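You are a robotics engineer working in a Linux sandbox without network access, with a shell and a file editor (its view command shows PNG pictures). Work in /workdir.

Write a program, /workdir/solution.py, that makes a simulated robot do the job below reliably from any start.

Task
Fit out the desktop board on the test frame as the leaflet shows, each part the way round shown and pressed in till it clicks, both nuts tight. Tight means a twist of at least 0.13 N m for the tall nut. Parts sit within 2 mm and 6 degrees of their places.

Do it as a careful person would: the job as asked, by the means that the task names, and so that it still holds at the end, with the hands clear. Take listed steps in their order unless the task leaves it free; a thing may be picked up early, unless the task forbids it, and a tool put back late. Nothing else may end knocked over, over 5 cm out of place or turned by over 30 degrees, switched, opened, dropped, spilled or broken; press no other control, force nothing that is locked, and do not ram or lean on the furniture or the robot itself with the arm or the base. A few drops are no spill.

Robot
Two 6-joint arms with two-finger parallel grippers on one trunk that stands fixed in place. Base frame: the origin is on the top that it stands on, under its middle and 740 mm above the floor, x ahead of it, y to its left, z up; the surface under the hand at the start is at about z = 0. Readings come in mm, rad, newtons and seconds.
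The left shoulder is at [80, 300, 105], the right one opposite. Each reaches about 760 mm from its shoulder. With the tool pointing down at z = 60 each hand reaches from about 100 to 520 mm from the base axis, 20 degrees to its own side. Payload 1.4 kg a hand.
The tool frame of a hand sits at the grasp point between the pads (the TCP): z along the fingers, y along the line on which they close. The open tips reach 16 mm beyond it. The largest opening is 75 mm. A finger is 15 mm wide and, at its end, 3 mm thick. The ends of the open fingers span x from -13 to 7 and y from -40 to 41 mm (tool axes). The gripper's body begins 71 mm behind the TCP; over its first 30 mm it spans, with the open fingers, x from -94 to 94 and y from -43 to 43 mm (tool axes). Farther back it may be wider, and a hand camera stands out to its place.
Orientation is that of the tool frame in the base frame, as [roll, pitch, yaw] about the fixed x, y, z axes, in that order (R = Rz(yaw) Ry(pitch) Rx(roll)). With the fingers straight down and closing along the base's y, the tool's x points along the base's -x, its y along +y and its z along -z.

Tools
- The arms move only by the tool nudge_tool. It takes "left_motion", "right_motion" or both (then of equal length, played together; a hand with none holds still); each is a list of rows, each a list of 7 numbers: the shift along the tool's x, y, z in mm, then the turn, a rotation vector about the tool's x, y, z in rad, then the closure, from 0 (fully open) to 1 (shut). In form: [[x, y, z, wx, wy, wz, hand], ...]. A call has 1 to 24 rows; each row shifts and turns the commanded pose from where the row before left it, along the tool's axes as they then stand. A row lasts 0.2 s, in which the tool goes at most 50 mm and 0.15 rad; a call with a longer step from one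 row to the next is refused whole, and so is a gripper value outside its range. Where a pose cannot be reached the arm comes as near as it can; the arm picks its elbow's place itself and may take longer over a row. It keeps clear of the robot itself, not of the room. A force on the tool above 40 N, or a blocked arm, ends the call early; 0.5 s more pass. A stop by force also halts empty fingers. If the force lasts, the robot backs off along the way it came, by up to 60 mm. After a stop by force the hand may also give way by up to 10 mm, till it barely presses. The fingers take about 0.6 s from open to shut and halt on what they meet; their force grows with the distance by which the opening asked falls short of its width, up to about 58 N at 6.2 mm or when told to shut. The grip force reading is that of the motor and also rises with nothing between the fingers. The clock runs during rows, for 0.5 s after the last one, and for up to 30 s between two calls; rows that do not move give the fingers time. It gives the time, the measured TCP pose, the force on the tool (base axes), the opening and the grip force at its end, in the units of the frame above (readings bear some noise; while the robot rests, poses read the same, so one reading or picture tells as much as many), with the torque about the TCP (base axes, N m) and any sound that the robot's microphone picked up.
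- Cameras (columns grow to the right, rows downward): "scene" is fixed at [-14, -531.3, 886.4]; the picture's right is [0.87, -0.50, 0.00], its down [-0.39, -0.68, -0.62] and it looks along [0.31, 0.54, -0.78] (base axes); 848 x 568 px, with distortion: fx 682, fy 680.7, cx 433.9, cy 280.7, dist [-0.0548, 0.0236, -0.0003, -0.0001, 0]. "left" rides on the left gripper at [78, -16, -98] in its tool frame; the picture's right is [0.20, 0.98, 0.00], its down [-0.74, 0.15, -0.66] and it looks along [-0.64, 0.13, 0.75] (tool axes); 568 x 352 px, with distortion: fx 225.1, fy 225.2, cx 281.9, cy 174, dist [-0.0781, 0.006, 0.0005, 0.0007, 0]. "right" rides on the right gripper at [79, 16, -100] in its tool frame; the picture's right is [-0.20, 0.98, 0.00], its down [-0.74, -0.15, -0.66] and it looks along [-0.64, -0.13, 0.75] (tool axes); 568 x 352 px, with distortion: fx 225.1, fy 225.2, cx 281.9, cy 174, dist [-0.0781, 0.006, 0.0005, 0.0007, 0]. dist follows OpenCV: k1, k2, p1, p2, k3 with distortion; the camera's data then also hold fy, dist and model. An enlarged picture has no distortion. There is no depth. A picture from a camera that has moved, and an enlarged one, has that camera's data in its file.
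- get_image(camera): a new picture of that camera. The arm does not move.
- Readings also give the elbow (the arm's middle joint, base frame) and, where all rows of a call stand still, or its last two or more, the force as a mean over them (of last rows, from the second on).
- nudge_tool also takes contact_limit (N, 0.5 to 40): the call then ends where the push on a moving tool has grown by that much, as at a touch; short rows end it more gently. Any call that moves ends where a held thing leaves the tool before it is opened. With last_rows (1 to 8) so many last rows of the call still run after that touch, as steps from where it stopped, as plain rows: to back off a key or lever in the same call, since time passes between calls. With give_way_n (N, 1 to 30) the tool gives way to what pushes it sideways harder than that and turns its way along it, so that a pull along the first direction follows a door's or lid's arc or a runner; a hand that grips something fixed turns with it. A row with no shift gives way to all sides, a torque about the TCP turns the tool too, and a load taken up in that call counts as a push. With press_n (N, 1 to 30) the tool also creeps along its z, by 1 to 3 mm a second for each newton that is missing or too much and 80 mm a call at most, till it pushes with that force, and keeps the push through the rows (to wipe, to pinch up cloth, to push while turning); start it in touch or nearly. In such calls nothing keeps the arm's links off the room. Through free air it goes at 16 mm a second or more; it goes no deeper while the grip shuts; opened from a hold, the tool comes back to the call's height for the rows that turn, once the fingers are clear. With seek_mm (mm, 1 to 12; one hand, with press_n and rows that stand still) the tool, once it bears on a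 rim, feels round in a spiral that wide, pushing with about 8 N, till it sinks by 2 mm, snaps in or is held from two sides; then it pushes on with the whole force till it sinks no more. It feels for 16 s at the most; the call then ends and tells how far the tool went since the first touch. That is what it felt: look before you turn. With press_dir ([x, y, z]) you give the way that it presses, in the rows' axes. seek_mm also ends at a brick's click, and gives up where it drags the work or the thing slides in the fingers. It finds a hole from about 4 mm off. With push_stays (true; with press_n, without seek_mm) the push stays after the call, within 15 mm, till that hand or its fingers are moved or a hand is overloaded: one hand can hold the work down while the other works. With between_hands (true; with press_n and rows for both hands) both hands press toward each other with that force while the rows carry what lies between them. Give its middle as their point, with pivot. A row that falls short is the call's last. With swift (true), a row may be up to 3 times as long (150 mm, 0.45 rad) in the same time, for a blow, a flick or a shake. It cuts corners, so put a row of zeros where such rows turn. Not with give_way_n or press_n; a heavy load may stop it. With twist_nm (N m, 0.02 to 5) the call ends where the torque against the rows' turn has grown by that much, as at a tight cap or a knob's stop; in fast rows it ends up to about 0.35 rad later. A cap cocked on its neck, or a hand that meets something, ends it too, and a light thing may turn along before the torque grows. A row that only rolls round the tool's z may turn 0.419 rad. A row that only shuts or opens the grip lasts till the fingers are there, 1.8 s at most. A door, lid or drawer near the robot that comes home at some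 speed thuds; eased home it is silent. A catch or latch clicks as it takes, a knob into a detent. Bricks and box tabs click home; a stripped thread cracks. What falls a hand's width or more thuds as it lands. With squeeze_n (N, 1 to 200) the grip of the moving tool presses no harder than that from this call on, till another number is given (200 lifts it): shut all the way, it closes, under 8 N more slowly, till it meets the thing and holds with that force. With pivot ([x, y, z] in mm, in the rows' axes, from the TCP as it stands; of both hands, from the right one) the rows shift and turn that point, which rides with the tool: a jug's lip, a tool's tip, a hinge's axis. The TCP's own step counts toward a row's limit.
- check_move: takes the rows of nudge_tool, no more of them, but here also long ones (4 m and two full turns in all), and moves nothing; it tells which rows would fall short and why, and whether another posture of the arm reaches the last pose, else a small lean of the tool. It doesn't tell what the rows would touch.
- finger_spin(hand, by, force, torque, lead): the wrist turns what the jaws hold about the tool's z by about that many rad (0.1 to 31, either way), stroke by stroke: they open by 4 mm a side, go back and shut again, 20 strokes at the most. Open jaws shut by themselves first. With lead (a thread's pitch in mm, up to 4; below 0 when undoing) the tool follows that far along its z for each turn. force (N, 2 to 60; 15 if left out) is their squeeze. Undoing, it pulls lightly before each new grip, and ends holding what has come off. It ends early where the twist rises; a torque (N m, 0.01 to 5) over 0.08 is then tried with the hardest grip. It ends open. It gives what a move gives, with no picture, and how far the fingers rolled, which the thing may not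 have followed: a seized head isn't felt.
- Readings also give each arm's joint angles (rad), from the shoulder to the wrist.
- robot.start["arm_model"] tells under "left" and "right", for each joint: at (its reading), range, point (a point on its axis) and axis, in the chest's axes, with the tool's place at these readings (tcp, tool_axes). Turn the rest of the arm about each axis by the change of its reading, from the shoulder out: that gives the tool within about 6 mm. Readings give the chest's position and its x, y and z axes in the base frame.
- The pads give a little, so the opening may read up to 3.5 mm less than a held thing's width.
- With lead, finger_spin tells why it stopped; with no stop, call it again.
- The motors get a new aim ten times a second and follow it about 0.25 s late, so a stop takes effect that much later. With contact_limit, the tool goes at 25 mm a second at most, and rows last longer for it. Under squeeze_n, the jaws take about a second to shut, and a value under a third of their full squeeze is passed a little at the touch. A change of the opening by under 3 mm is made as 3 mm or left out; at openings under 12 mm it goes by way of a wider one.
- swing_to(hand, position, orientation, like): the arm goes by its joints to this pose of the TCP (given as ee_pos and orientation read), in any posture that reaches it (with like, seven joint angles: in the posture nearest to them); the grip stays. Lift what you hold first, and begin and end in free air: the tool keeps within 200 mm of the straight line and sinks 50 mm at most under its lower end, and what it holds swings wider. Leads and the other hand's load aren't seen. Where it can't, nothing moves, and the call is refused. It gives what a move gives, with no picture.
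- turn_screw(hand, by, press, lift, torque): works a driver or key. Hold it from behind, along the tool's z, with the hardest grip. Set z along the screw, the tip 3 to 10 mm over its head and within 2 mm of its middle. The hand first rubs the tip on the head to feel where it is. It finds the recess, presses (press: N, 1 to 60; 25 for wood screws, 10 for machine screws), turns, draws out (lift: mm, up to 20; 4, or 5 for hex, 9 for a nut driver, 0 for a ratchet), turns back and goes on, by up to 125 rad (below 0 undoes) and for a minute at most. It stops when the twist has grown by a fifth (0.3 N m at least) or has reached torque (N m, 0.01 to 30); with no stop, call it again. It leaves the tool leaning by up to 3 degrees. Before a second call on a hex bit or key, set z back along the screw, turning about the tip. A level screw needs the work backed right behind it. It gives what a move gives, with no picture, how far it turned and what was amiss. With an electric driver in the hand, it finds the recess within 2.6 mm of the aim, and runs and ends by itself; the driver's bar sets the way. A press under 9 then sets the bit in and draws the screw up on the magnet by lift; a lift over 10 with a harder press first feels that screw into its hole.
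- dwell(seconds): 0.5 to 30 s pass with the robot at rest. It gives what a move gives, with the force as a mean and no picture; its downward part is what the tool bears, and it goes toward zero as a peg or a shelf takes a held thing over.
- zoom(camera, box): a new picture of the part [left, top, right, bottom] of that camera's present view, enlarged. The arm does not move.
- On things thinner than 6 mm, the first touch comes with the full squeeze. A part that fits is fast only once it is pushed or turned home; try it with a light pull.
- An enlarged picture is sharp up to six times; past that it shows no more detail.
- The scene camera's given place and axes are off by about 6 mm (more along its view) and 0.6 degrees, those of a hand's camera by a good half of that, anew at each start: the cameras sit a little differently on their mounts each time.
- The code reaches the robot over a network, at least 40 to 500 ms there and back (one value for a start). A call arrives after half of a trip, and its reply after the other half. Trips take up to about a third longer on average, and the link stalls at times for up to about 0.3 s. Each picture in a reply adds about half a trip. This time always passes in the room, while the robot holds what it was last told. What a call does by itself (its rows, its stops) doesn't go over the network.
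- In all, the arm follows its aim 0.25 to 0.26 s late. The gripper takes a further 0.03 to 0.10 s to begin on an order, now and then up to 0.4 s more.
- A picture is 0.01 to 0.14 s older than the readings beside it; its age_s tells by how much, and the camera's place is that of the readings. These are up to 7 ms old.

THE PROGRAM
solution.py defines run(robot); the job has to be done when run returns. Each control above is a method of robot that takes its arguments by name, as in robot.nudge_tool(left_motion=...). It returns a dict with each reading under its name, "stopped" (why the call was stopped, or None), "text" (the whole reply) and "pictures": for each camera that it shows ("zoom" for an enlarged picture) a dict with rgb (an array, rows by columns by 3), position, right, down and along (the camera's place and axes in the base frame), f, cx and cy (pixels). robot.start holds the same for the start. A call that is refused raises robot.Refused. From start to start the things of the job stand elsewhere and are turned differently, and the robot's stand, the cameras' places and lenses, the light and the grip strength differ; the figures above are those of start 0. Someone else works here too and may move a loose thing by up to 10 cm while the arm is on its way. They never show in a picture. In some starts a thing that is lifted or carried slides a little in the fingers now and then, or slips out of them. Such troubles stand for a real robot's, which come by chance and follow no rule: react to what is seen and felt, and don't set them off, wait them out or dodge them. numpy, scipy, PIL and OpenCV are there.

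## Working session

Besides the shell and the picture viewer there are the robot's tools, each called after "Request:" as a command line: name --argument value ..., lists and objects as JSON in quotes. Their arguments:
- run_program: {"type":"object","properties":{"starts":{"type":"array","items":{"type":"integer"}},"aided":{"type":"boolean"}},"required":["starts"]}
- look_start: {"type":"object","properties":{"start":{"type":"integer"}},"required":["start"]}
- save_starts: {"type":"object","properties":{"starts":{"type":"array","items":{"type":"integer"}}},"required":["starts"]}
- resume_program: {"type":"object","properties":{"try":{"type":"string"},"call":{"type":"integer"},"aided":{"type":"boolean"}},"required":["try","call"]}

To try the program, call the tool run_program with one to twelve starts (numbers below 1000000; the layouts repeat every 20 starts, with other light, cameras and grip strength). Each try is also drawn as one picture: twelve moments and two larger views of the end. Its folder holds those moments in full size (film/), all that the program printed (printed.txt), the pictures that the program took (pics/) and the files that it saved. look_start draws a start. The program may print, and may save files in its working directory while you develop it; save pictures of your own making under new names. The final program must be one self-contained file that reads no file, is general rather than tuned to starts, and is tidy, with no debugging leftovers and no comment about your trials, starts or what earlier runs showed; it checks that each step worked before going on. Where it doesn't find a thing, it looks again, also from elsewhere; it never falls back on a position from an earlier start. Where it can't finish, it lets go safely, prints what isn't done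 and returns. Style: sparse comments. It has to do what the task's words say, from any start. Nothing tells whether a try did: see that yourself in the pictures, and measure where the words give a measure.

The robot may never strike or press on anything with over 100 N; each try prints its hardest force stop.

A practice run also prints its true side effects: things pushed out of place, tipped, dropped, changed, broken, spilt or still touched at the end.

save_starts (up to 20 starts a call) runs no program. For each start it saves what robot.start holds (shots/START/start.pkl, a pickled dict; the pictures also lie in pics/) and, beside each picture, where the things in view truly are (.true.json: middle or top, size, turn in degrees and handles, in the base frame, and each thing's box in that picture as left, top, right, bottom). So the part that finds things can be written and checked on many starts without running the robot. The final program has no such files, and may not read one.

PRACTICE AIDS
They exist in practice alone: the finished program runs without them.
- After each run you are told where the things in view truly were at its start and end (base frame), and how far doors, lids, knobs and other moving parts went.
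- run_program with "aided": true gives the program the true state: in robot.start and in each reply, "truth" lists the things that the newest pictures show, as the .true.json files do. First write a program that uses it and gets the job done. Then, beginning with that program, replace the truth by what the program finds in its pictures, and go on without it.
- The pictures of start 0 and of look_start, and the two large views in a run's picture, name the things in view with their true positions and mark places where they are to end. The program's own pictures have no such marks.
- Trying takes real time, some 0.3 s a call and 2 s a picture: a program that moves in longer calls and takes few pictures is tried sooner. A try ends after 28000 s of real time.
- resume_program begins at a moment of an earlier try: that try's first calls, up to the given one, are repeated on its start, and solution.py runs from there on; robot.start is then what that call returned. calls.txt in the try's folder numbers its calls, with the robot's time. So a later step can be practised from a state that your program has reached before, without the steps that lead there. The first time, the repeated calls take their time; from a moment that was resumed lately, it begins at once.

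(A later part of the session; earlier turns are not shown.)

```bash
cd /workdir; cat src/j_handle.py; cat src/c_parts.py
```

```text
# ---------------------------------------------------------------- handling parts

SURE, DOUBTFUL = 0.68, 0.57


def settled(part, T):
    """A lying part's pose, moved to where it touches the bench if it nearly does."""
    room = clearance(app(T, part.shape.cloud(2.5)), [(FIXTURES, HERE), (TABLE, HERE)], 5)
    return shift(0, 0, -room) @ T if abs(room) < 4 and ground(*T[:2, 3]) < 0 else T


def slides(part):
    """Poses that a held part may have after sliding between the pads."""
    pads = part.holder.tool @ shift(0, 0, 10)
    return [pads @ pose(ry(turn), move) @ inv(pads) @ part.now
            for turn in (0, 0.2, -0.2, 0.5, -0.5) for move in (0 * EZ, 6 * EZ, -5 * EZ, 6 * EX, -6 * EX)]


def better(fit, others, margin):
    """A fit, or the best of some others if it meets more edges by a margin."""
    return max([fit, *others], key=lambda other: other.edges + margin * (other is fit))


class Handler(Planner):
    """Picks parts up, passes them between the hands and lays them down, by sight."""

    def around(self, part):
        return [(TABLE, HERE)] + self.loose(part)

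    def nearer_arm(self, p):
        return self.left if app(inv(self.left.base), p)[1] > 0 else self.right

    def aim(self, arm, part, points, cost, later=None):
        """Takes the arm's camera to where it sees the points well."""
        near = max(140.0, 1.3 * norm(np.ptp(points, axis=0)))
        self.visit(arm, points, near + np.array([0, 50, 110, 190]), cost, [part], later)

    def inspect(self, part):
        """Fits a part that is not held to two close pictures from different sides."""
        arm = self.nearer_arm(part.T[:3, 3])
        self.park(arm.other)
        views, points, first = [], part.outline(), np.zeros(3)
        for _ in range(2):
            self.aim(arm, part, points, lambda ways, q: 6 * (ways[:, 2] - 0.8) ** 2 + 3 * (ways @ first - 0.45) ** 2)
            views.append(self.shoot(arm, points, 18))
            first = unit(views[-1].C[:3, 3] - points.mean(0))
        fits = [try_pose(part.shape, part.T @ pose(rz(roll)), views, self.around(part), blur, 0.3)
                for roll in part.rolls for blur in (2.5, 5)]
        if max(fit.trust for fit in fits) < SURE:
            tries = [(0 * EX, PI), *itertools.product((6 * EX, -6 * EX, 6 * EY, -6 * EY), (0.25, -0.25))]
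            fits += [try_pose(part.shape, shift(move) @ turned(part.T, rz(turn), app(part.T, part.shape.centre)), views,
                              self.around(part), 2.5, 0.3) for move, turn in tries]
        return max(fits, key=lambda fit: fit.trust)

    def sight(self, part, arms, points, spares, blur, anchor=None):
        """Fits a part and the cameras to new pictures, and corrects the arms' places by that.

        With an anchor, the cameras are also laid on the fixtures and have to meet that share of their edges.
        """
        holder, views = part.holder, []
        for arm in arms:
            views += [self.shoot(arm, P, spare, arm) for P, spare in zip(points, spares)]
        for view in views:
            view.doubt = np.diag(np.repeat([0.4 + 0.6 * blur, 0.002 + 0.003 * blur], 3))

        def fit_from(T, spread, blur):
            return Fit(part.shape, T, spread, views, self.around(part), blur, anchor is not None, holder, 0.2)

        if holder:
            rolls = part.rolls if gap(part.now, part.seat)[0] > 20 else [0]
            fit, *rolled = (fit_from(*part.pinched(part.now @ pose(rz(roll)), part.spread), blur) for roll in rolls)
            fit, wide = better(fit, rolled, 0.03), widen(part.spread, 2, 0.06)
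            if fit.edges < 0.6:
                fit = better(fit, (fit_from(*part.pinched(T, wide), 2.5) for T in slides(part)), 0.06)
                fit = better(fit, [fit_from(part.now, wide, 2.5)], 0.12)
        elif part.planted:
            T, spread = part.snug()
            fit = better(fit_from(T, spread, blur), [fit_from(part.seat, spread, blur)], 0.03)
            fit = better(fit, [fit_from(part.T, spread_of(T, 1, 2.5, 0.05, 0.05), blur)], 0.1)
        else:
            fit = fit_from(part.T, part.spread, blur)
        fit.good = fit.edges > 0.45 and fit.colours > 0.25 and fit.anchored >= (anchor or 0)
        if fit.good:
            for arm, move in {view.arm: C @ inv(view.rough) for view, C in zip(views, fit.cameras)}.items():
                arm.fix = rigid(move @ arm.fix)
            part.T, part.spread = rigid(fit.T), widen(fit.spread, 0.1, 0.003)
            if holder:
                part.grip = part.grip.moved(inv(part.T) @ holder.tool)
        return fit

    def close_on(self, arm, part, grip):
        """Takes an open hand from its standoff to the grip, by sight, and shuts it; on a wide part gently at first."""
        for back in 12, 0:
            blind = not part.holder and self.hidden(arm.tool @ arm.eye, part.outline(), self.loose(part)) > 0.7
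            if not (blind or self.sight(part, [arm] + [part.holder] * bool(part.holder), [part.outline()], [10],
                                        2.5 if back else 1, None if part.holder else 0).good):
                raise Trouble(f"the {part.name} is not where it was")
            self.line(arm, part.T @ grip.G @ shift(0, 0, -back), 4 if back else 2)
        for squeeze in (9, 200) if grip.width > 16 else (200,):
            if self.jaws(arm, 0, squeeze_n=squeeze)["stopped"] or arm.opening > grip.width + 3.5:
                raise Trouble(f"the fingers do not shut on the {part.name}")
        if arm.opening < grip.empty:
            raise Trouble(f"the {part.name} is not between the fingers")

    def take_up(self, arm, part, grip):
        if part.holder:
            part.holder.load = None
        arm.load, part.holder, part.grip = part, arm, grip.moved(inv(part.T) @ arm.tool)
        part.spread = widen(part.spread, 1.0, 0.04)

    def check_hold(self, part):
        """Measures how a part sits in the hand, with the other hand's camera too if need be."""
        arm = part.holder
        if self.sight(part, [arm], [part.outline()], [10], 2).good:
            return
        own = unit((arm.tool @ arm.eye)[:3, 3] - part.now[:3, 3])
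        self.aim(arm.other, part, part.outline(), lambda ways, q: 3 * (ways @ own) ** 2)
        if not self.sight(part, self.arms, [part.outline()], [25], 3).good:
            if arm.opening > 1:
                self.lay_down(part)
            else:
                self.release(arm)
            part.lost = True
            raise Trouble(f"the {part.name} is not seen in the hand")

    def grasp(self, part, arm, grip):
        self.park(arm.other)
        self.jaws(arm, self.opening_for(arm, part, part.T, grip))
        self.travel(arm, arm.joints(part.T @ grip.G @ shift(0, 0, -STANDOFF)))
        self.close_on(arm, part, grip)
        self.take_up(arm, part, grip)

    def pick(self, part, arm, grip):
        part.source = part.T
        self.grasp(part, arm, grip)
        self.line(arm, shift(0, 0, LIFT) @ arm.tool, 6)
        self.check_hold(part)

    def hand_over(self, part, grip):
        giver, taker = part.holder, part.holder.other
        T = self.meeting(giver, part, part.grip, grip)
        if T is None:
            raise Trouble(f"the hands find no place to pass the {part.name}")
        self.park(taker)
        self.travel(giver, giver.joints(T @ part.grip.G))
        part.T = part.now
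        self.jaws(taker, min(grip.width + 12, OPEN))
        self.travel(taker, taker.joints(part.T @ grip.G @ shift(0, 0, -STANDOFF - 10)))
        self.close_on(taker, part, grip)
        self.take_up(taker, part, grip)
        self.jaws(giver, min(giver.opening + 14, OPEN))
        self.line(giver, giver.tool @ shift(0, 0, -STANDOFF - 10), 10)
        self.check_hold(part)

    def let_go(self, part):
        arm = part.holder
        opening = self.opening_for(arm, part, shift(0, 0, 1) @ part.now, part.grip)
        self.release(arm)
        self.jaws(arm, opening)
        self.line(arm, arm.tool @ shift(0, 0, -STANDOFF), 8)

    def lay_down(self, part):
        """Puts a held part on the mat, if possible where a way to its seat starts."""
        arm, places = part.holder, list(itertools.islice(self.lodgings(part.holder, part, part.grip), 5))
        if not places:
            raise Trouble(f"there is no place to lay the {part.name}")
        T = next((T for T in places if self.plan(part, T)), places[0])
        self.park(arm.other)
        self.travel(arm, arm.joints(shift(0, 0, LIFT) @ T @ part.grip.G))
        self.line(arm, shift(0, 0, 1.5) @ T @ part.grip.G, 3)
        self.let_go(part)


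# ---------------------------------------------------------------- parts
# A part's frame has the axes that it has when fitted, and sits at the middle of its foot.

UP, DOWN, FACES, ENDS = np.eye(3), rx(PI), [rx(PI / 2), rx(-PI / 2)], [ry(PI / 2), ry(-PI / 2)]
LEVEL = rz(np.arange(12) * PI / 12)[..., 0]


class Grip:
    """A way to hold a part: the tool's pose G in its frame, a point midway between the pads, and their distance.

    A grip that fits is good for setting the part in. At an opening under empty, the fingers hold nothing.
    """

    def __init__(self, G, point, width, cost, fits, empty, plain=None):
        self.G, self.point, self.width, self.cost, self.fits, self.empty = G, point, width, cost, fits, empty
        self.plain = plain or self

    def moved(self, G):
        return Grip(G, self.point, self.width, self.cost, self.fits, self.empty, self.plain)


def pinches(point, axes, width, reaches=(8, 4.5), cost=0.0, fits=False, least=None):
    """Grips from all round a closing axis, whose fingertips reach so far beyond the point."""
    grips = []
    for y, k, reach, flip in itertools.product(np.reshape(axes, (-1, 3)), range(24), reaches, (1, -1)):
        z = rmat(y * k * PI / 12) @ (EY if y[2] else -EZ)
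        G = pose(np.c_[np.cross(flip * y, z), flip * y, z], point) @ shift(1, 0, reach - TIP)
        grips.append(Grip(G, point, width, cost + 0.08 * (reaches[0] - reach), fits, 0.7 * (least or width) - 2))
    return grips


class Part:
    """A thing to fit, at one of its seats; its foot meets the socket entry mm above the seat.

    It looks alike when turned about z by one of its turns. Rests are the ways it may lie, tumbles further ways after
    a fall, and holders where it may stand.
    It is pushed in with up to first_push N as it is carried, and then in its holds or, without any, on its top.
    """
    name, solids, grips, seats, rests, tumbles, holders, holds = "", [], [], [], [UP], [], [], []
    turns, entry, lean, drop, rolls, first_push = 1, 0.0, 0.7, 0.0, [0], 36
    shiny, snaps, barrel = False, True, False

    def __init__(self):
        self.shape, self.twins = Shape(self.solids, self.shiny), pose(rz(np.arange(self.turns) * 2 * PI / self.turns))
        self.T = self.spread = self.seat = self.holder = self.grip = None
        self.sole = self.shape.V[self.shape.V[:, 2] < 0.1] * (self.turns < 8)
        self.guesses, self.rejected, self.clicks, self.pushes, self.source = [], [], 0, 0, None
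        self.lost = self.planted = self.done = False

    def above(self, height):
        return self.seat @ shift(0, 0, height)

    @property
    def now(self):
        return self.T if self.holder is None else self.holder.tool @ inv(self.grip.G)

    def offset(self):
        """How far the foot is beside its seat and above it, and how much the part leans."""
        T = max((inv(self.seat) @ self.T @ twin for twin in self.twins), key=lambda T: T[0, 0])
        miss = app(T, self.sole) - self.sole
        return np.hypot(miss[:, 0], miss[:, 1]).max(), miss[:, 2].max(), angle(T[:3, 2], EZ)

    def askew(self):
        """How far the part's middle is beside its place."""
        return norm((app(self.T, self.shape.centre) - app(self.seat, self.shape.centre))[:2])

    def same(self, A, B):
        """Whether two poses of the part amount to one."""
        centre = shift(self.shape.centre)
        return any(np.all(gap(A @ centre, B @ twin @ centre) < np.array([8, 0.5])) for twin in self.twins)

    def pinched(self, T, spread):
        """The pose near T in which the pads lie flat on the held part, and its spread: it can only slide between them."""
        G = inv(T) @ self.holder.tool
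        y = G[:3, 1]
        flat = unit(y * ([1, 1, 0] if self.barrel else abs(y) == abs(y).max()))
        G, across = turned(G, swing(y, flat), app(G, 8 * EZ)), np.outer(flat, flat)
        G = shift(across @ (self.grip.point - G[:3, 3])) @ G
        free = block_diag(UP - across, across + np.outer(EZ, EZ) * self.barrel)
        return self.holder.tool @ inv(G), widen(free @ spread, 0.06, 0.0012)

    def snug(self):
        """The pose that the part has at its height if it is in its socket, and its spread: its foot cannot move aside."""
        pivot = np.eye(6)
        pivot[:3, 3:] = np.cross(np.eye(3), -self.shape.centre)
        return self.above((self.T - self.seat)[2, 3]), pivot * [0.25, 0.25, 2.5, 0.015, 0.015, 0.004]

    def entered(self):
        aside, above, lean = self.offset()
        depth = self.entry - above
        return aside < (3 if depth > 3 else 1.7) and depth > min(2, self.entry / 3) and lean < 0.14

    def outline(self, T=None):
        return app(self.now if T is None else T, self.shape.cloud(self.shape.radius / 2))


class Processor(Part):
    name, seats, holders, entry, tumbles = "processor", [(CPU_X, CPU_Y, 4)], [(-95, 175, -13.5)], 2.6, [DOWN]
    solids = (prism([(-18.75, -18.75), (18.75, -18.75), (18.75, 18.75), (-12.75, 18.75), (-18.75, 12.75)], 0, 1.4, GREEN)
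              + prism([(-12.75, 18.75), (-18.75, 12.75), (-18.75, 7.75), (-7.75, 18.75)], 1.4, 1.45, ORANGE)
              + prism(rounded(1, -1, 28.1, 28.1, 3), 1.4, 3.95, STEEL, round_=True))
    grips, drop, snaps, first_push = [], 2.0, False, 0
    for reach, cost in (1.6, 0), (0.7, 0.6), (0.2, 1.6):
        grips += pinches((0, 0, 0.6), [EX, EY], 37.5, (reach,), cost, True, 28)


class Cooler(Part):
    name, seats, turns, entry, snaps, first_push = "cooler", [(CPU_X, CPU_Y, 8.2)], 2, 11, False, 14
    tumbles = [DOWN, ry(PI / 2), rx(1.0)]
    solids = box(0, 0, 54, 54, 0, 30, STEEL, top=GREY) + box(0, 0, 16, 94, 0.15, 3.05, STEEL)
    for y in -40, 40:
        solids += rod(0, y, 5.1, 3.05, 3.1, DARK, 12)
    for u, v in CORNERS:
        solids += box(22.6 * u, 26.2 * v, 8.6, 1.5, 30, 34, DARK) + box(26.2 * u, 22.6 * v, 1.5, 8.6, 30, 34, DARK)
    grips = pinches((0, 0, 23), EX, 54, (7,), fits=True) + pinches((0, 0, 23), EY, 54, (7,), 0.3, True)


class Nut(Part):
    name, seats, turns, entry, lean = "nut", [(CPU_X, y, 11.2) for y in STUD_Y], 24, 8.7, 0.2
    shiny, snaps, barrel = True, False, True
    rests, holders, first_push = [ry(1.5), ry(1.25), ry(1.8), UP, DOWN], [(-95, y, MAT_Z) for y in (250, 305)], 0
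    solids = rod(0, 0, 11, 0, 32, STEEL) + rod(0, 0, 17.8, 32, 43.9, STEEL) + rod(0, 0, 4.7, -0.05, 43.95, DARK, 12)
    grips = pinches((0, 0, 38), LEVEL, 17.8, (7, 4.5), fits=True)
    for z in 22, 13, 5:
        grips += pinches((0, 0, z), LEVEL, 11, (8, 4.5, 3), (22 - z) / 30)


class Fan(Part):
    name, seats, turns, entry, first_push, tumbles = "fan", [(CPU_X, CPU_Y, 38.2)], 4, 3.8, 22, [DOWN, rx(PI / 2)]
    solids = (prism(rounded(0, 0, 50, 50, 3), 0, 15, BLACK, top=(.2, .2, .2), round_=True)
              + rod(0, 0, 46.8, 15, 15.03, BLACK, 28) + rod(0, 0, 19.1, 15, 15.06, RED))
    grips = pinches((0, 0, 9.5), [EX, EY], 50, (5.5, 3), fits=True)


class Memory(Part):
    name, seats, entry, first_push = "memory stick", [(-46, -24, 1.5), (-71, -24, 1.5)], 15.6, 14
    rests, tumbles, holders = ENDS, [DOWN], [(x, 250, MAT_Z) for x in (15, -35)]
    holds = [pinches((0, y, 24), EX, 6.6, (7,)) for y in (-53, 53)]
    solids = (box(0, 0, 1.3, 133, 0, 31, GREEN) + box(0, 0, 6.6, 126, 7.3, 32, RED)
              + box(0, 37, 5.5, 38.2, 32, 32.05, WHITE) + box(0, 37, 6.7, 38.2, 13.2, 27.1, WHITE))
    grips = pinches((0, 0, 24), EX, 6.6, (8, 5), fits=True) + pinches((0, 0, 16), EZ, 32, (4,), 1.0)
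    for y in -35, 35:
        grips += pinches((0, y, 24), EX, 6.6, (8,), 0.4) + pinches((0, y, 16), EZ, 32, (4, 2.5), 1.2)


class Power(Part):
    name, seats, rests, holders, entry = "power module", [(30, -90, 2)], [UP] + FACES, [(60, -315, MAT_Z)], 9
    solids = (prism([(-25.5, -4.2), (25.5, -4.2), (25.5, 4.2), (-21.8, 4.2), (-25.5, 0.5)], 0, 9.25, WHITE)
              + box(0, 0, 52, 11.2, 9.25, 15, WHITE) + block(-23, 23, -5.35, -1.2, 15, 37.9, BLACK)
              + prism(rounded(0, 2.6, 40.4, 5.3, 2.2), 15, 35.9, ORANGE, round_=True))
    grips = (pinches((0, 0, 28), EY, 10.6, (8,), fits=True) + pinches((0, -3, 28), EX, 46, (6, 2.5), 0.5, True)
             + pinches((0, 0, 9), EX, 52, (7, 4, 2.5), 0.2))
    for x in -15, 15:
        grips += pinches((x, 0, 9), EY, 11, (6,), 0.4) + pinches((x, -2.5, 19), EZ, 38, (6, 2.5), 0.8)
    holds = [[grip for grip in grips if grip.fits]]


class Boot(Part):
    name, seats, rests, holders, turns, entry = "boot stick", [(68, -38, 3)], ENDS[:1], [(-70, -315, MAT_Z)], 2, 9.5
    tumbles, waist, cap = FACES[:1], rounded(0, 0, 9, 18, 2.9), rounded(0, 0, 6.6, 15.6, 1.7)
    solids = (box(0, 0, 4.55, 12, 0, 9.9, STEEL) + taper(cap, waist, 9.9, 11.1, YELLOW)
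              + taper(waist, waist, 11.1, 46.75, YELLOW) + taper(waist, cap, 46.75, 48, YELLOW))
    grips = (pinches((0, 0, 39), EX, 9, (8,), fits=True) + pinches((0, 0, 39), EY, 18, (8, 3.5), 0.3, True)
             + pinches((0, 0, 18), EX, 9, cost=0.3) + pinches((0, 0, 18), EY, 18, (8, 3.5), 0.3))
    holds = [[grip for grip in grips if grip.fits]]


class Beeper(Part):
    name, seats, holders, turns, entry = "beeper", [(68, 25, 2)], [(-70, -245, MAT_Z)], 2, 7
    rests = [ry(lean) @ rz(roll) for lean in (1.35, 1.57, 1.9) for roll in (0, 0.8, 1.6, 2.4)] + [UP, DOWN]
    rolls, barrel = np.arange(4) * PI / 4, True
    solids = box(0, 0, 4, 9.9, 0, 11.6, BLACK) + rod(0, 0, 12, 11.6, 22.5, BLACK) + rod(0, 0, 2.5, 22.5, 22.55, WHITE, 12)
    grips = (pinches((0, 0, 17.5), LEVEL, 12, (4.5,), fits=True) + pinches((0, 0, 17.5), LEVEL, 12, (3,), 0.2)
             + pinches((0, 0, 4.3), LEVEL, 10.8, (4, 2.5), 0.2, least=4))


class Graphics(Part):
    name, seats, rests, holders, entry = "graphics card", [(8, 66, 2.5)], FACES, [(20, -180, MAT_Z)], 7.1
    solids = (block(-42, 28.6, -0.8, 0.8, 0, 5.4, GOLD) + block(31.4, 42, -0.8, 0.8, 0, 5.4, GOLD)
              + box(0, 0, 84, 1.6, 5.4, 7.8, GREEN) + block(-72.2, 68, -0.8, 0.8, 7.8, 60, GREEN)
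              + block(-44.4, 27.7, -10.7, -0.8, 14, 56.7, BLACK) + block(56, 68, -9.2, -0.8, 19.7, 45.8, BLUE)
              + block(68, 69.3, -15.3, 1.2, 7.9, 67.7, STEEL))
    grips = pinches((0, -5.25, 49), EY, 12.1, (8,), fits=True) + pinches((-8, -5.25, 21), EY, 12.1, (8,), 0.3)
    for x in -28, -8, 15:
        grips += pinches((x, 0, 30), EZ, 60, (6, 3), 0.6) + pinches((x, -7, 35.3), EZ, 42.7, (4.5,), 0.3)
    for x in -58, 42:
        grips += pinches((x, 0, 50), EY, 1.6, (8,), 1.0)
    grips += pinches((-57, 0, 33.9), EZ, 52.2, (6, 3), 1.8)
    holds = [pinches((x, -5.25, 49), EY, 12.1, (8,)) for x in (-28, 20)]


class Tester(Part):
    name, seats, rests, holders, entry = "test card", [(38, 92, 2.7)], FACES, [(60, -250, MAT_Z)], 7.2
    solids = (block(-12, 2.75, -0.8, 0.8, 0, 5.2, GOLD) + block(5.3, 12, -0.8, 0.8, 0, 5.2, GOLD)
              + box(0, 0, 24, 1.6, 5.2, 7.75, RED) + slab(rounded(-2, 31.6, 56, 47.7, 2), -0.8, 0.8, RED, round_=True)
              + block(-16, 12, -7.1, -0.8, 33.7, 52.5, BLACK) + block(-12, 8, -2, -0.8, 12.3, 28.2, BLACK))
    grips = (pinches((0, -3.25, 45), EY, 7.9, (8,), fits=True) + pinches((-2, -0.6, 20), EY, 2.8, (7,), 0.4)
             + pinches((-4, 0, 27.7), EZ, 55.5, (5, 2.5), 1.0))
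    for z in 18, 32:
        grips += pinches((-2, 0, z), EX, 56, (5, 2.5), 0.6)
    holds = [[grip for grip in grips if grip.fits]]


KINDS = Processor, Cooler, Nut, Nut, Fan, Memory, Memory, Power, Boot, Beeper, Graphics, Tester
```

```bash
cd /workdir; cat src/g_rig.py; cat src/h_survey.py
```

```text
# ---------------------------------------------------------------- moving and looking

SAFE_Z, MARGIN = 50.0, 10.0
PARKED = np.array([-0.45, 0.05, 1.25, 1.45, PI / 2, 0])


class Trouble(Exception):
    """A step did not work."""


def straight(A, B, stride, turn=0.12):
    n = int(np.max(gap(A, B) / np.array([stride, turn]))) + 1
    return [blend(A, B, (k + 1) / n) for k in range(n)]


def outlooks():
    """Ways from a target to the camera, and camera turns that show it clear of the fingers, ahead or to a side."""
    k = np.arange(150)
    height, around = 1 - 0.85 * k / len(k), 2.4 * k
    ways = np.c_[np.sqrt(1 - height ** 2) * np.cos(around), np.sqrt(1 - height ** 2) * np.sin(around), height]
    local = np.array([rz(roll) @ swing((aside, -0.42, 1), EZ) for aside in (0, -0.6, 0.6)
                      for roll in np.arange(14) * PI / 7])
    return np.repeat(ways, len(local), 0), np.concatenate([swing(EZ, -way) @ local for way in ways])


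WAYS, OUTLOOKS = outlooks()


class Rig:
    """The robot's controls, with collision-checked moves."""

    def __init__(self, robot):
        self.robot, self.things, self.chance = robot, [], np.random.default_rng(0)
        self.left, self.right = self.arms = Arm("left", robot.start), Arm("right", robot.start)
        self.left.other, self.right.other = self.right, self.left
        self.current = None

    def call(self, control, **arguments):
        try:
            reply = getattr(self.robot, control)(**arguments)
        except self.robot.Refused as refusal:
            raise Trouble(f"{control} was refused: {refusal}") from refusal
        if "left_ee_pos" in reply:
            for arm in self.arms:
                arm.take(reply)
        for sound in re.findall("snap|click|pop", str(reply.get("heard"))):
            if self.current:
                self.current.clicks = 0 if sound == "pop" else self.current.clicks + 1
        for arm in self.arms:
            gone = arm.name + "_motion" in arguments and "left the tool" in str(reply.get("stopped"))
            if arm.load and arm.closure == 1 and (gone or arm.opening < arm.load.grip.empty):
                part = self.release(arm)
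                part.lost = not part.planted
                raise Trouble(f"the {part.name} has slipped out of the fingers")
        for distance, turn in re.findall(r"short by ([\d.]+) mm and ([\d.]+) rad", reply.get("text", "")):
            if float(distance) > 1.5 or float(turn) > 0.015:
                raise Trouble("an arm cannot go on")
        return reply

    @staticmethod
    def release(arm):
        part = arm.load
        part.T, part.holder, arm.load = part.T if part.planted else part.now, None, None
        return part

    def loose(self, *but):
        return [(t.shape, t.T) for t in self.things if t.T is not None and not (t.holder or t.lost or t in but)]

    def scene(self, *but):
        """What the arms keep clear of; the backdrop gives way a little to a part that lies at its foot."""
        part = self.current
        give = np.clip(part.outline(part.T)[:, 0].max() + 12 - BACKDROP.low[0], 0, 25) if part and part.T is not None else 0
        return [(FIXTURES, HERE), (TABLE, HERE), (BACKDROP, shift(give * EX)), (STAND, self.left.base)] + self.loose(*but)

    @staticmethod
    def posture(arm, q=None):
        return Posture(arm, arm.q if q is None else q, arm.opening, arm.load and (arm.load.shape, inv(arm.load.grip.G)))

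    def play(self, arm, path, **options):
        """Moves through joint readings, one row each."""
        poses = [arm.reading]
        for T in chain(arm.side, np.array(path))[-1]:
            poses += straight(poses[-1], T, 49, 0.148)
        rows = [[*map(float, twist(inv(A) @ B)), arm.closure] for A, B in zip(poses, poses[1:])]
        for i in range(0, len(rows), 24):
            reply = self.call("nudge_tool", **{arm.name + "_motion": rows[i:i + 24]}, **options)
            if reply["stopped"]:
                if options:
                    break
                raise Trouble(f"the {arm.name} arm was {reply['stopped']}")
        return reply

    def follow(self, arm, poses, **options):
        path = arm.joints(np.array(poses))
        if not np.all((path > JOINT_LOW) & (path < JOINT_HIGH)):
            raise Trouble(f"the {arm.name} arm cannot go straight there")
        return self.play(arm, path, **options)

    def line(self, arm, T, stride=25.0, **options):
        return self.follow(arm, straight(arm.tool, T, stride), **options)

    def descend(self, arm, T):
        """Comes down on T from above, so that the joints' friction leaves the same lag each time."""
        top = shift(0, 0, 8) @ T
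        return self.follow(arm, [*straight(arm.tool, top, 6), top, *straight(top, T, 1.5)])

    def press(self, arm, force, rows, **options):
        """Creeps straight down till the hand pushes with a force; the push stays."""
        lower = chain(arm.side, arm.joints(shift(0, 0, -5) @ arm.tool))[-1]
        return self.call("nudge_tool", **{arm.name + "_motion": [[0, 0, 0, 0, 0, 0, arm.closure]] * rows}, press_n=force,
                         press_dir=unit(app(inv(arm.reading), lower[:3, 3])).tolist(), **options)

    def jaws(self, arm, opening, **options):
        arm.closure = float(np.clip(1 - opening / OPEN, 0, 1))
        return self.call("nudge_tool", **{arm.name + "_motion": [[0, 0, 0, 0, 0, 0, arm.closure]]}, **options)

    @staticmethod
    def divide(arm, corners, stride, turn):
        """Joint readings along a way through corners, in steps of at most stride mm and turn rad."""
        fine = np.vstack([np.linspace(a, b, 40) for a, b in zip(corners, corners[1:])])
        T = chain(arm.side, fine)[-1]
        D = inv(T[:-1]) @ T[1:]
        steps = np.maximum(np.linalg.norm(D[:, :3, 3], axis=1) / stride,
                           Rotation.from_matrix(D[:, :3, :3]).magnitude() / turn)
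        along = np.r_[0, np.cumsum(steps)]
        marks = np.linspace(0, along[-1], int(along[-1]) + 2)
        return np.array([np.interp(marks, along, q) for q in fine.T]).T

    def passable(self, arm, goal):
        """A test of postures on a way to the readings goal: the farther from its ends, the more room they need."""
        scene, other, ends = self.scene(), self.posture(arm.other), np.array([arm.q, goal])
        shunned = np.reshape(arm.shunned, (-1, 6))
        berths = np.minimum(0.7 * cdist(ends, shunned).min(0), 0.25)

        def survey(q):
            posture = self.posture(arm, q)
            return posture.tool, np.array([min(posture.room(scene, MARGIN), posture.apart(other, MARGIN)),
                                           posture.cloud[:, 2].min(), leeway(q).min()])

        def test(q):
            if leeway(q).min() < -0.1 or np.any(np.linalg.norm(shunned - q, axis=1) < berths):
                return False
            tool, rooms = survey(q)
            needs = [at_end - [2, 6, 0.02] + np.max(gap(tool, T) / np.array([10, 0.08])) * np.array([0.6, 3.5, 0.01])
                     for T, at_end in surveys]
            return np.all(rooms >= np.min([*needs, [MARGIN, SAFE_Z, 0.04]], 0))

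        surveys = [survey(q) for q in ends]
        return test

    @staticmethod
    def low_ways(arm, goal):
        """Simple ways to the readings goal, first those that carry a load lowest."""
        t = np.linspace(0, 1, 7)[:, None]
        T = arm.tool_at(arm.q + t * (goal - arm.q))
        ways, own = [(T[:, 2, 3].max() - 15, [arm.q, goal])], T[:, :3, 3]
        line = own[0] + t * (own[-1] - own[0])
        for arch, track in itertools.product((0, 20, 45, 75), (line, np.c_[own[:, :2], line[:, 2]])):
            P = track + arch * (4 * t * (1 - t)) ** 0.5 * EZ
            corners = arm.joints(pose(T[:, :3, :3], P)[1:-1])
            if np.all(np.isfinite(corners)):
                ways.append((P[:, 2].max() + 0.1 * arch, [arm.q, *corners, goal]))
        return [corners for _, corners in sorted(ways, key=lambda way: way[0])]

    def route(self, arm, goal):
        """Corners of a free way to the readings goal, or None. Two trees of ways grow from its ends till they meet."""
        test, trees, middle = self.passable(arm, goal), ([[arm.q]], [[goal]]), (arm.q + goal) / 2

        def free(a, b):
            path = self.divide(arm, [a, b], 10, 0.08)
            return all(test(path[k]) for k in sorted(range(1, len(path) - 1), key=lambda k: -(k & -k)))

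        def vias():
            for by in 40, 80, 140:
                yield from (arm.joints(shift(0, 0, by) @ arm.tool_at(q)) for q in (middle, goal, arm.q))
                yield from (arm.joints(arm.tool_at(q) @ shift(0, 0, -by)) for q in (goal, arm.q))
            for k in range(500):
                node = trees[k % 2][self.chance.integers(len(trees[k % 2]))][-1]
                centre = node + self.chance.uniform(0, 1) ** 2 * ((middle, PARKED, middle)[k % 3] - node)
                yield centre + self.chance.normal(0, self.chance.uniform(0.05, 0.45), 6)

        def link(tree, via):
            ways = sorted(tree[1:], key=lambda way: norm(way[-1] - via))[:2]
            way = next((way for way in [tree[0], *ways] if free(way[-1], via)), None)
            if way:
                tree.append(way + [via])
            return way

        for corners in self.low_ways(arm, goal) if arm.load else [[arm.q, goal]]:
            if all(map(test, corners[1:-1])) and all(map(free, corners, corners[1:])):
                return corners
        ceiling = max(arm.tool_at(q)[2, 3] for q in (arm.q, goal)) + 45 if arm.load else np.inf
        for tried, via in enumerate(vias()):
            if np.all(np.isfinite(via)) and arm.tool_at(via)[2, 3] < ceiling + tried and test(via):
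                there, back = (link(tree, via) for tree in trees)
                if there and back:
                    corners = there + [via] + back[::-1]
                    for k in range(len(corners) - 2, 0, -1):
                        if free(corners[k - 1], corners[k + 1]):
                            del corners[k]
                    return corners
        return None

    def travel(self, arm, goal, corners=None):
        """Takes an arm to the readings goal; if it is held up, it backs off and shuns that place."""
        if not np.all(np.isfinite(goal)):
            raise Trouble(f"the {arm.name} arm cannot reach there")
        corners = corners or self.route(arm, goal)
        if not corners:
            arm.shunned.append(goal)
            raise Trouble(f"no free way for the {arm.name} arm")
        path, arm.fix = self.divide(arm, corners, 45, 0.14), HERE
        try:
            self.play(arm, path[1:])
        except Trouble:
            arm.shunned += [arm.q, goal]
            if reached := np.linalg.norm(path - arm.q, axis=1).argmin():
                self.play(arm, path[reached - 1::-1][:3])
            raise

    def park(self, arm):
        """Takes an arm out of the other one's way."""
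        if np.max(abs(PARKED - arm.q)[:3]) > 0.15:
            self.travel(arm, PARKED)

    def visit(self, arm, points, distances, cost, but=(), later=None):
        """Takes the camera to the best viewpoint with a free way, also clear of the other arm's later readings."""
        others = [self.posture(arm.other, q) for q in (later, None)]
        for _ in range(4):
            goal = self.viewpoint(arm, points, distances, cost, but, others)
            if corners := self.route(arm, goal):
                return self.travel(arm, goal, corners)
            arm.shunned += [goal] * 2
        raise Trouble(f"the {arm.name} camera finds no way to look")

    def viewpoint(self, arm, points, distances, cost, but, others):
        """Readings from which the camera sees the points, by least cost(directions to the camera, readings)."""
        centre = (points.min(0) + points.max(0)) / 2
        C = np.concatenate([pose(OUTLOOKS, centre + d * WAYS) for d in distances])
        q, ways = arm.joints(C @ inv(arm.eye)), np.tile(WAYS, (len(distances), 1))
        total = arm.strain(q) + cost(ways, q) + 0.15 * np.max(abs(q - arm.q), 1) + 2 * np.sum(ways * C[:, :3, 2], 1)
        total += np.repeat(0.25 * np.arange(len(distances)), len(OUTLOOKS))
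        scene, other, best = self.scene(), others[0], (np.inf, None)
        cover, unseen = self.loose(*but) + [(FIXTURES, HERE)] + other.shapes[:1], {}
        order = np.argsort(np.nan_to_num(total, nan=np.inf, posinf=np.inf))[:min(np.isfinite(total).sum(), 4000)]
        for k in order[self.roughly_free(arm, q[order], other)][:700]:
            if total[k] >= best[0]:
                break
            place = tuple(C[k, :3, 3])
            if place not in unseen:
                unseen[place] = 3 * self.hidden(C[k], points, cover, other.balls)
            if total[k] + unseen[place] < best[0]:
                posture = self.posture(arm, q[k])
                if (posture.cloud[:, 2].min() > 25 and posture.room(scene, 18) >= 18
                        and all(posture.apart(other, 18) >= 18 for other in others)):
                    best = total[k] + unseen[place], k
        if best[1] is None:
            raise Trouble(f"the {arm.name} camera finds no place to look from")
        return q[best[1]]

    @staticmethod
    def roughly_free(arm, q, other):
        """A quick test of many postures against the bench and the other arm."""
        tools, cloud = arm.tool_at(q), hand_cloud(arm.side, arm.opening)
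        corners = cloud[np.unique(np.argmax(cloud @ Rotation.random(60, 0).apply(EZ).T, 0))]
        corners = corners @ np.swapaxes(tools[:, :3, :3], 1, 2) + tools[:, None, :3, 3]
        free, hand, links = corners[..., 2].min(1) > 25, cKDTree(other.cloud), cKDTree(other.balls)
        for P, size in (corners, 0), (arm.balls(q)[:, 6:], Posture.LINK + 5):
            for tree, least in (hand, size + 23), (links, size + Posture.LINK + 23):
                free &= tree.query(P, distance_upper_bound=least)[0].min(1) >= least
        return free

    @staticmethod
    def hidden(C, points, cover, balls=((0, 0, -1e4),)):
        """The share of the points that a camera at C cannot see."""
        camera, P = Camera(C, 225.0), app(inv(C), points)
        behind = camera.cast(camera.pixels(P), cover)[0] < P[:, 2] - 2
        B = app(inv(C), balls)
        t = np.clip(P @ B.T / np.sum(P * P, 1, keepdims=True), 0, 1)
        return np.mean(behind | (np.linalg.norm(t[..., None] * P[:, None] - B, axis=-1).min(1) < Posture.LINK))

    def snap(self, arm, box=None, stand=None):
        """A picture from the arm's camera, of the box if given."""
        if box is None:
            picture = self.call("get_image", camera=arm.name)["pictures"][arm.name]
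        else:
            picture = self.call("zoom", camera=arm.name, box=[int(round(b)) for b in box])["pictures"]["zoom"]
        view = View(picture, arm.tool @ arm.eye, arm.gain)
        view.arm, view.stand = arm, stand or view.stand
        view.own = [(hand_model(arm.side, round(2 * arm.opening) / 2, True), inv(arm.eye))]
        view.others = [(hand_model(arm.other.side, round(arm.other.opening)), arm.other.tool)]
        return view

    def shoot(self, arm, points, spare=8.0, stand=None):
        """A picture enlarged on the points, with spare mm around them."""
        lens, P = arm.lens, app(inv(arm.tool @ arm.eye), points)
        P[:, 2] = np.maximum(P[:, 2], 0.6 * np.hypot(P[:, 0], P[:, 1]))
        K = np.array([[lens["f"], 0, lens["cx"]], [0, lens["f"], lens["cy"]], [0, 0, 1]])
        size = np.array(lens["rgb"].shape[1::-1], float)
        uv = cv2.projectPoints(P, np.zeros(3), np.zeros(3), K, np.array(lens["dist"], float))[0][:, 0]
        pad = spare * lens["f"] / P[:, 2].mean()
        low, high = np.clip(uv.min(0) - pad, 0, size), np.clip(uv.max(0) + pad, 0, size)
        half = size / 2 * np.clip(np.max((high - low) / size), 1 / 6, 0.95)
        centre = np.clip((low + high) / 2, half, size - half)
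        return self.snap(arm, [*(centre - half), *(centre + half)], stand)


# ---------------------------------------------------------------- calibration and survey

# Targets on an arm's own side: x, y, distance, the way to the camera, and the wrist's roll.
BOARD_LOOKS = ((0, 10, 250, (-0.3, 0.3, 1), -1.3), (0, 0, 220, (-0.9, 0.2, 1), -0.2), (0, 10, 230, (0, 0.9, 1), 1.3))
AREA_LOOKS = ((-140, 80, 270, (0, 0, 1), 0.8), (30, 220, 260, (0, 0, 1), 0.8), (20, 390, 260, (0, 0, 1), 0.8),
              (-130, 410, 250, (0, 0.2, 1), 1.2), (-130, 240, 250, (0.1, 0, 1), -1.2), (-20, 300, 280, (0, 0, 1), -1.2))


class Surveyor(Rig):
    """Learns the arms' errors from pictures of the fingers and the board."""

    def look_down(self, arm, x, y, distance, way, roll):
        way, target = unit(np.array(way) * [1, -arm.side, 1]), np.array([[x, -arm.side * y, 10]])
        self.visit(arm, target, [distance, distance - 45],
                   lambda ways, q: 8 * (1 - ways @ way) + 0.5 * abs(q[:, 5] - roll))
        return target

    def fit_mount(self, arm):
        """Finds the camera's true place on the hand from the fingers' outlines."""
        spread, views, found = np.array([4, 4, 7, 0.006, 0.006, 0.006]), [], []
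        for opening in 30, OPEN:
            self.jaws(arm, opening)
            views.append(self.snap(arm, [154, 110, 414, 271]))
        behind = (TABLE, pose(rx(PI), (0, 0, 200)))
        for depth in -1.3, 0, 1.3:
            x = np.array([0, 0, depth, 0, 0, 0])
            for blur in stages(4, 0.2):
                for view in views:
                    view.C = arm.stated_mount @ step(spread * x)
                edges = [Edges(view, [(view.own[0][0], HERE), behind], 4) for view in views]
                edges = [e.search(2.5 * blur * e.scale) for e in edges]
                x = solve(edges, lambda x: [inv(arm.stated_mount @ step(spread * x))] * len(edges), x, [blur] * 4)[0]
            mount = arm.stated_mount @ step(spread * x)
            found.append((share([e.match(inv(mount)) for e in edges]), depth, mount))
        quality, _, mount = max(found)
        if quality > 0.6:
            arm.mount = mount
        return quality > 0.6

    def register(self, arm, view):
        """Fits a view to the fixtures and lets the arm learn from it."""
        start, doubt, found = view.C, arm.doubt(), []
        edges = Edges(view, [(FIXTURES, HERE)] + self.loose() + view.hidden_by())
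        slid = edges.slide(22 * edges.scale)[::-1] * [1, -1] / view.f
        for turn in (0, 0), slid, (0.04, 0), (-0.04, 0), (0, 0.04), (0, -0.04):
            blur = float(np.sqrt(np.trace(doubt[:3, :3]) + 250 ** 2 * np.trace(doubt[3:, 3:])))
            view.C = start @ pose(rmat([*turn, 0]))
            found.append((*fit_camera(view, 3 * np.linalg.cholesky(doubt), min(0.7 * blur, 8), self.loose()), view.C))
            if found[-1][0] > 0.66:
                break
            doubt = doubt + np.diag(np.repeat([3, 0.01], 3) ** 2)
        quality, covariance, C = max(found, key=lambda f: f[0])
        if quality > 0.56:
            arm.learn(C, covariance)
        view.C = view.rough = C if quality > 0.56 else start
        return quality > 0.56

    def meet_board(self, arm):
        """The first sight of the board, and of the arm's own fingers."""
        for way in (-0.25, 0.1, 1), (-0.2, 0.4, 1), (-0.6, 0.3, 1), (-0.3, -0.1, 1), (0, 0.7, 1):
            self.look_down(arm, 0, 0, 380, way, 0)
            view = self.snap(arm)
            green = view.rgb[greenness(view.rgb) > 0.1]
            if len(green) > 2000:
                arm.gain *= np.float32(np.array(MAT) / np.median(green, 0))
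            if arm.mount is arm.stated_mount and not self.fit_mount(arm):
                continue
            view = self.snap(arm)
            mat = find_mat(view)
            arm.rough_base = inv(mat) @ arm.rough_base
            view.C = arm.tool @ arm.eye
            if norm(mat[:3, 3]) < 45 and self.register(arm, view):
                return
        raise Trouble("the board is not to be seen")

    def survey(self, arm, looks):
        views = []
        for look in looks:
            with suppress(Trouble):
                views.append(self.shoot(arm, self.look_down(arm, *look), 125))
                self.register(arm, views[-1])
        return views

    def calibrate(self):
        views = []
        self.park(self.right)
        for arm in self.arms:
            self.meet_board(arm)
            if not arm.other.sightings:
                arm.other.rough_base = arm.base
            views += self.survey(arm, BOARD_LOOKS + AREA_LOOKS)
            self.park(arm)
        return views
```

```bash
cd /workdir; cat src/f_arm.py | sed -n 1,193p; cat dev/lg.py; ls runs/026_start45 | head -20
```

```text
# ---------------------------------------------------------------- arms

JOINT_LOW = np.array([-2.58, -1.535, 0.035, -1.535, 0.035, -2.059])
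JOINT_HIGH = np.array([3.019, 2.059, 3.054, 1.535, 3.106, 2.059])
UPPER, FORE, BEND, WRIST, TCP = 264.0, np.hypot(60, 245), np.arctan2(60, 245), 74.0, np.array([44, 0, 166.35])
OPEN = 75.0
# Spreads of the arm's errors: joint offsets, base pose, camera mount, and the sag of four joints.
ERROR_SPREAD = np.r_[[0.025] * 5, 0.04, 20, 20, 4, 0.008, 0.012, 0.05, [0.5] * 3, [0.004] * 3, 8e-4, 12e-4, 4e-3, 5e-3]
SAG = np.array([10e-4, 18e-4, 7e-3, 12e-3])


def chain(side, q):
    """Shoulder, elbow, the two wrist joints and the tool's pose, in the base frame."""
    R = rz(side * q[..., 0])
    shoulder = np.array([60, -300 * side, 105]) + 20 * R[..., 0]
    elbow = shoulder + UPPER * (R @ ry(q[..., 1]))[..., 2]
    wrist = elbow + FORE * (R @ ry(q[..., 1] + q[..., 2] - BEND))[..., 2]
    R = R @ ry(q[..., 1] + q[..., 2] + q[..., 3])
    flange = wrist + WRIST * R[..., 2]
    R = R @ rx(side * (q[..., 4] - PI / 2)) @ rz(side * q[..., 5])
    return shoulder, elbow, wrist, flange, pose(R, flange + R @ TCP)


def inverse(side, T):
    """The joint angles for tool poses in the base frame; NaN where they are too far."""
    R = T[..., :3, :3]
    w = T[..., :3, 3] - R @ TCP - [60, -300 * side, 105]
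    yaw = np.arctan2(w[..., 1], w[..., 0])
    R = rz(-yaw) @ R
    pitch = np.arctan2(R[..., 0, 2], R[..., 2, 2]) % (2 * PI)
    R = ry(-pitch) @ R
    r, z = np.hypot(w[..., 0], w[..., 1]) - 20 - WRIST * np.sin(pitch), w[..., 2] - WRIST * np.cos(pitch)
    k = (r * r + z * z - UPPER ** 2 - FORE ** 2) / (2 * UPPER * FORE)
    bend = np.arccos(np.where(abs(k) < 1, k, np.nan))
    lift = np.arctan2(r, z) - np.arctan2(FORE * np.sin(bend), UPPER + FORE * np.cos(bend))
    return np.stack([side * yaw, lift, bend + BEND, pitch - lift - bend - BEND,
                     PI / 2 + side * np.arctan2(-R[..., 1, 2], R[..., 2, 2]),
                     side * np.arctan2(-R[..., 0, 1], R[..., 0, 0])], -1)


def gravity(q):
    """The weight's rough torque on joints two to five, in N m."""
    pitch, lean = q[..., 1] + q[..., 2] + q[..., 3], q[..., 4] - PI / 2
    wrist = (0.9 + 0.64 * np.cos(lean)) * np.sin(pitch)
    elbow = wrist + 4.8 * np.sin(q[..., 1] + q[..., 2] - BEND)
    return np.stack([elbow + 7.9 * np.sin(q[..., 1]), elbow, wrist, 0.64 * np.sin(lean) * np.cos(pitch)], -1)


def link_balls(side, q):
    """Centres of balls that cover the links from the shoulder to the wrist, in the base frame."""
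    shoulder, elbow, wrist, flange, _ = chain(side, q)
    knee = elbow + rz(side * q[..., 0]) @ ry(q[..., 1] + q[..., 2]) @ [-60, 0, 30]
    motor = rz(side * q[..., 0]) @ ry(q[..., 1] + q[..., 2] + q[..., 3]) @ [-62, 0, 0]
    return np.stack([*np.linspace(shoulder, elbow, 7), *np.linspace(knee, wrist, 7), (wrist + flange + motor) / 2,
                     flange, flange + motor], -2)


def leeway(q):
    """How far the joints are from their ends, and the arm from being stretched or from folding over its shoulder."""
    room, pitch = np.minimum(q - JOINT_LOW, JOINT_HIGH - q), np.cumsum(q[..., 1:4], -1) - [0, BEND, 0]
    room[..., 0] = np.minimum(room[..., 0], np.sin(pitch) @ [UPPER, FORE, WRIST] / 150)
    room[..., 2] = np.minimum(room[..., 2], (q[..., 2] - BEND - 0.3) / 2)
    room[..., 4] -= 0.25
    return room


def camera_pose(picture):
    u, _, v = np.linalg.svd(np.column_stack([picture["right"], picture["down"], picture["along"]]))
    return pose(u @ v, picture["position"])


class Arm:
    """One arm: its readings, what its camera has taught about their errors, and a fix for the place it is at."""
    fix = HERE

    def __init__(self, name, start):
        self.name, self.side = name, 1 if name == "right" else -1
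        self.take(start)
        self.lens = start["pictures"][name]
        self.mount = self.stated_mount = inv(self.reading) @ camera_pose(self.lens)
        self.rough_base = shift(-330, 0, TABLE_Z)
        self.errors, self.sightings, self.shunned = np.zeros(len(ERROR_SPREAD)), [], []
        self.gain = np.ones(3, np.float32)
        self.closure = 0.0
        self.load = self.other = None

    def take(self, reply):
        self.reading = pose(Rotation.from_euler("xyz", reply[self.name + "_orientation"]).as_matrix(),
                            reply[self.name + "_ee_pos"])
        fine, coarse = inverse(self.side, self.reading), np.delete(np.array(reply[self.name + "_joint angles"], float), 2)
        self.q = fine if np.all(abs(fine - coarse) < 0.1) else coarse
        self.opening = max(float(reply[self.name + "_opening"]), 0.0)
        self.force = np.array(reply.get(self.name + "_mean force", reply[self.name + "_force"]), float)

    def droop(self, q):
        return self.errors[:6] + np.insert((SAG + self.errors[18:]) * gravity(q), [0, 4], 0, -1)

    @property
    def base(self):
        return self.fix @ self.rough_base @ step(self.errors[6:12])

    @property
    def eye(self):
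        """The camera in the tool frame."""
        return self.mount @ step(self.errors[12:18])

    @property
    def tool(self):
        return self.tool_at(self.q)

    def tool_at(self, q):
        return self.base @ chain(self.side, q + self.droop(q))[-1]

    def joints(self, T):
        """The readings at which the tool truly stands at T."""
        q = inverse(self.side, inv(self.base) @ T)
        return q - self.droop(q - self.droop(q))

    def balls(self, q):
        return app(self.base, link_balls(self.side, q + self.droop(q)))

    def strain(self, q, margin=0.04):
        """How awkward postures are, or how like those that gave trouble; infinite where they are out of range."""
        room = leeway(q)
        cost = np.sum(np.maximum(0, 1 - room / 0.3) ** 2 + 4 * np.maximum(0, 1 - room / 0.15) ** 2, -1)
        cost += sum(1.5 * np.exp(-np.sum((q - other) ** 2, -1) / 0.4) for other in self.shunned)
        return np.where(np.all(room > margin, -1), cost, np.inf)

    def learn(self, C, covariance):
        """Refits the errors with one more measured camera pose."""
        self.sightings.append((self.q, C, np.linalg.inv(np.linalg.cholesky(covariance + np.diag(POSE_NOISE ** 2)))))
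        Q, seen, white = map(np.array, zip(*self.sightings))

        def misfit(x):
            self.errors = x * ERROR_SPREAD
            D = inv(seen) @ self.tool_at(Q) @ self.eye
            miss = np.c_[D[:, :3, 3], Rotation.from_matrix(D[:, :3, :3]).as_rotvec()]
            miss = (white @ miss[..., None])[..., 0]
            return np.r_[(miss / (1 + np.sum(miss ** 2, 1, keepdims=True) / 20) ** 0.25).ravel(), x]

        return misfit(least_squares(misfit, self.errors / ERROR_SPREAD, max_nfev=30).x)

    def doubt(self):
        """The covariance of the camera's present pose, in its own axes."""
        best, Q = self.errors, np.array([self.q] + [s[0] for s in self.sightings])
        back, slopes = inv(self.tool_at(Q) @ self.eye), []
        for change in np.diag(ERROR_SPREAD):
            self.errors = best + 1e-3 * change
            D = back @ self.tool_at(Q) @ self.eye
            slopes.append(np.c_[D[:, :3, 3], D[:, 2, 1], D[:, 0, 2], D[:, 1, 0]] / 1e-3)
        self.errors, J = best, np.stack(slopes, -1)
        H = np.eye(len(best)) + sum((s[2] @ j).T @ (s[2] @ j) for s, j in zip(self.sightings, J[1:]))
        return J[0] @ np.linalg.solve(H, J[0].T) + np.diag(POSE_NOISE ** 2)


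class Posture:
    """The room that an arm takes at readings q; a load is a shape and its pose in the tool frame.

    The robot keeps clear of itself by its readings, so the arm is also followed as it is read.
    """
    LINK = 42.0
    RADII = LINK + np.repeat([0, 30, 0], [6, 4, 7])

    def __init__(self, arm, q, opening, load=None):
        self.tool, self.balls = arm.tool_at(q), arm.balls(q)
        self.shapes, cloud = [(hand_model(arm.side, round(opening)), self.tool)], hand_cloud(arm.side, opening)
        if load:
            self.shapes.append((load[0], self.tool @ load[1]))
            cloud = np.vstack([cloud, app(load[1], load[0].cloud(4))])
        self.cloud = app(self.tool, cloud)
        self.true = self.cloud[::3], self.balls
        self.as_read = app(chain(arm.side, q)[-1], cloud[::3]), link_balls(arm.side, q)
        self.berths = self.LINK + np.where((cloud[::3, 2:] > -90) & (cloud[::3, 2:] < -45), 15, 7)

    def from_itself(self, reach):
        cloud, balls = self.as_read
        return min(np.min(cdist(cloud, balls[:12]) - self.berths), STAND.distance(cloud, reach))

    def from_scene(self, scene, reach):
        return min(clearance(self.cloud, scene, reach), clearance(self.balls[8:], scene, reach + self.LINK) - self.LINK)

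    def room(self, scene, reach):
        return min(self.from_itself(reach), self.from_scene(scene, reach))

    def links_apart(self, other):
        return min(min(np.min(cdist(balls, others) - self.RADII - self.RADII[:, None]),
                       np.min(cdist(cloud, others) - self.RADII), np.min(cdist(points, balls) - self.RADII))
                   for (cloud, balls), (points, others) in ((self.true, other.true), (self.as_read, other.as_read))) - 10

    def apart(self, other, reach):
        return min(self.links_apart(other), clearance(self.cloud, other.shapes, reach))
import sys,glob,re
# lg.py RUN from to [maxcols]: compact log
d=glob.glob(f'/workdir/runs/{sys.argv[1]}')[0]; a=int(sys.argv[2]) if len(sys.argv)>2 else 0; b=int(sys.argv[3]) if len(sys.argv)>3 else 1e9
full=len(sys.argv)>4; n=0; last=None
for l in open(d+'/log.txt'):
    m=re.match(r'\[(\d+) (\d+)s\]\s*(.*)',l)
    if m: n=int(m[1]); t=m[3]
    else: t=l.rstrip()
    t=re.sub(r",? ?'hardest press[^}]*",'',t).replace(' {} ',' ').replace('  {}','')
    if re.match(r'[lr] nudge_ \d+ tip.*open [\d.]+( G\d+)? *$',t) and 'nudge_ 1 ' not in t: continue
    if not a<=n<=b or t=='CP' and not full: continue
    if not full:
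        if re.match(r'[lr] nudge_ 1 .*open [\d.]+( G\d+)?\s*$',t): t=t[0]+' jaws '+t.split('open ')[1].strip()
        t=re.sub(r' [\d.]+s$','',t); t=re.sub(r' tip\([^)]*\) z\([^)]*\)','',t) if 'seat' in t else t; t=re.sub(r' [lr]fix\([^)]*\)','',t)
        t=t.replace('sight ','').replace("{'press_n': ",'P').replace('nudge_ ','')
    short=len(t)<28 or t.startswith('e0') and 'seat' not in t
    if short and not full: print((' | ' if last else f'\n{n} ')+t[:16 if t.startswith('e0') else 99].replace(' a0.00',''),end='')
    else: print(f'\n{n} '+t[:260],end='')
    last=short
print()
brief.txt
calls.pkl
calls.txt
cp
film
film.png
first.pkl
fits
fits.pkl
log.txt
pics
printed.txt
solution.py
```

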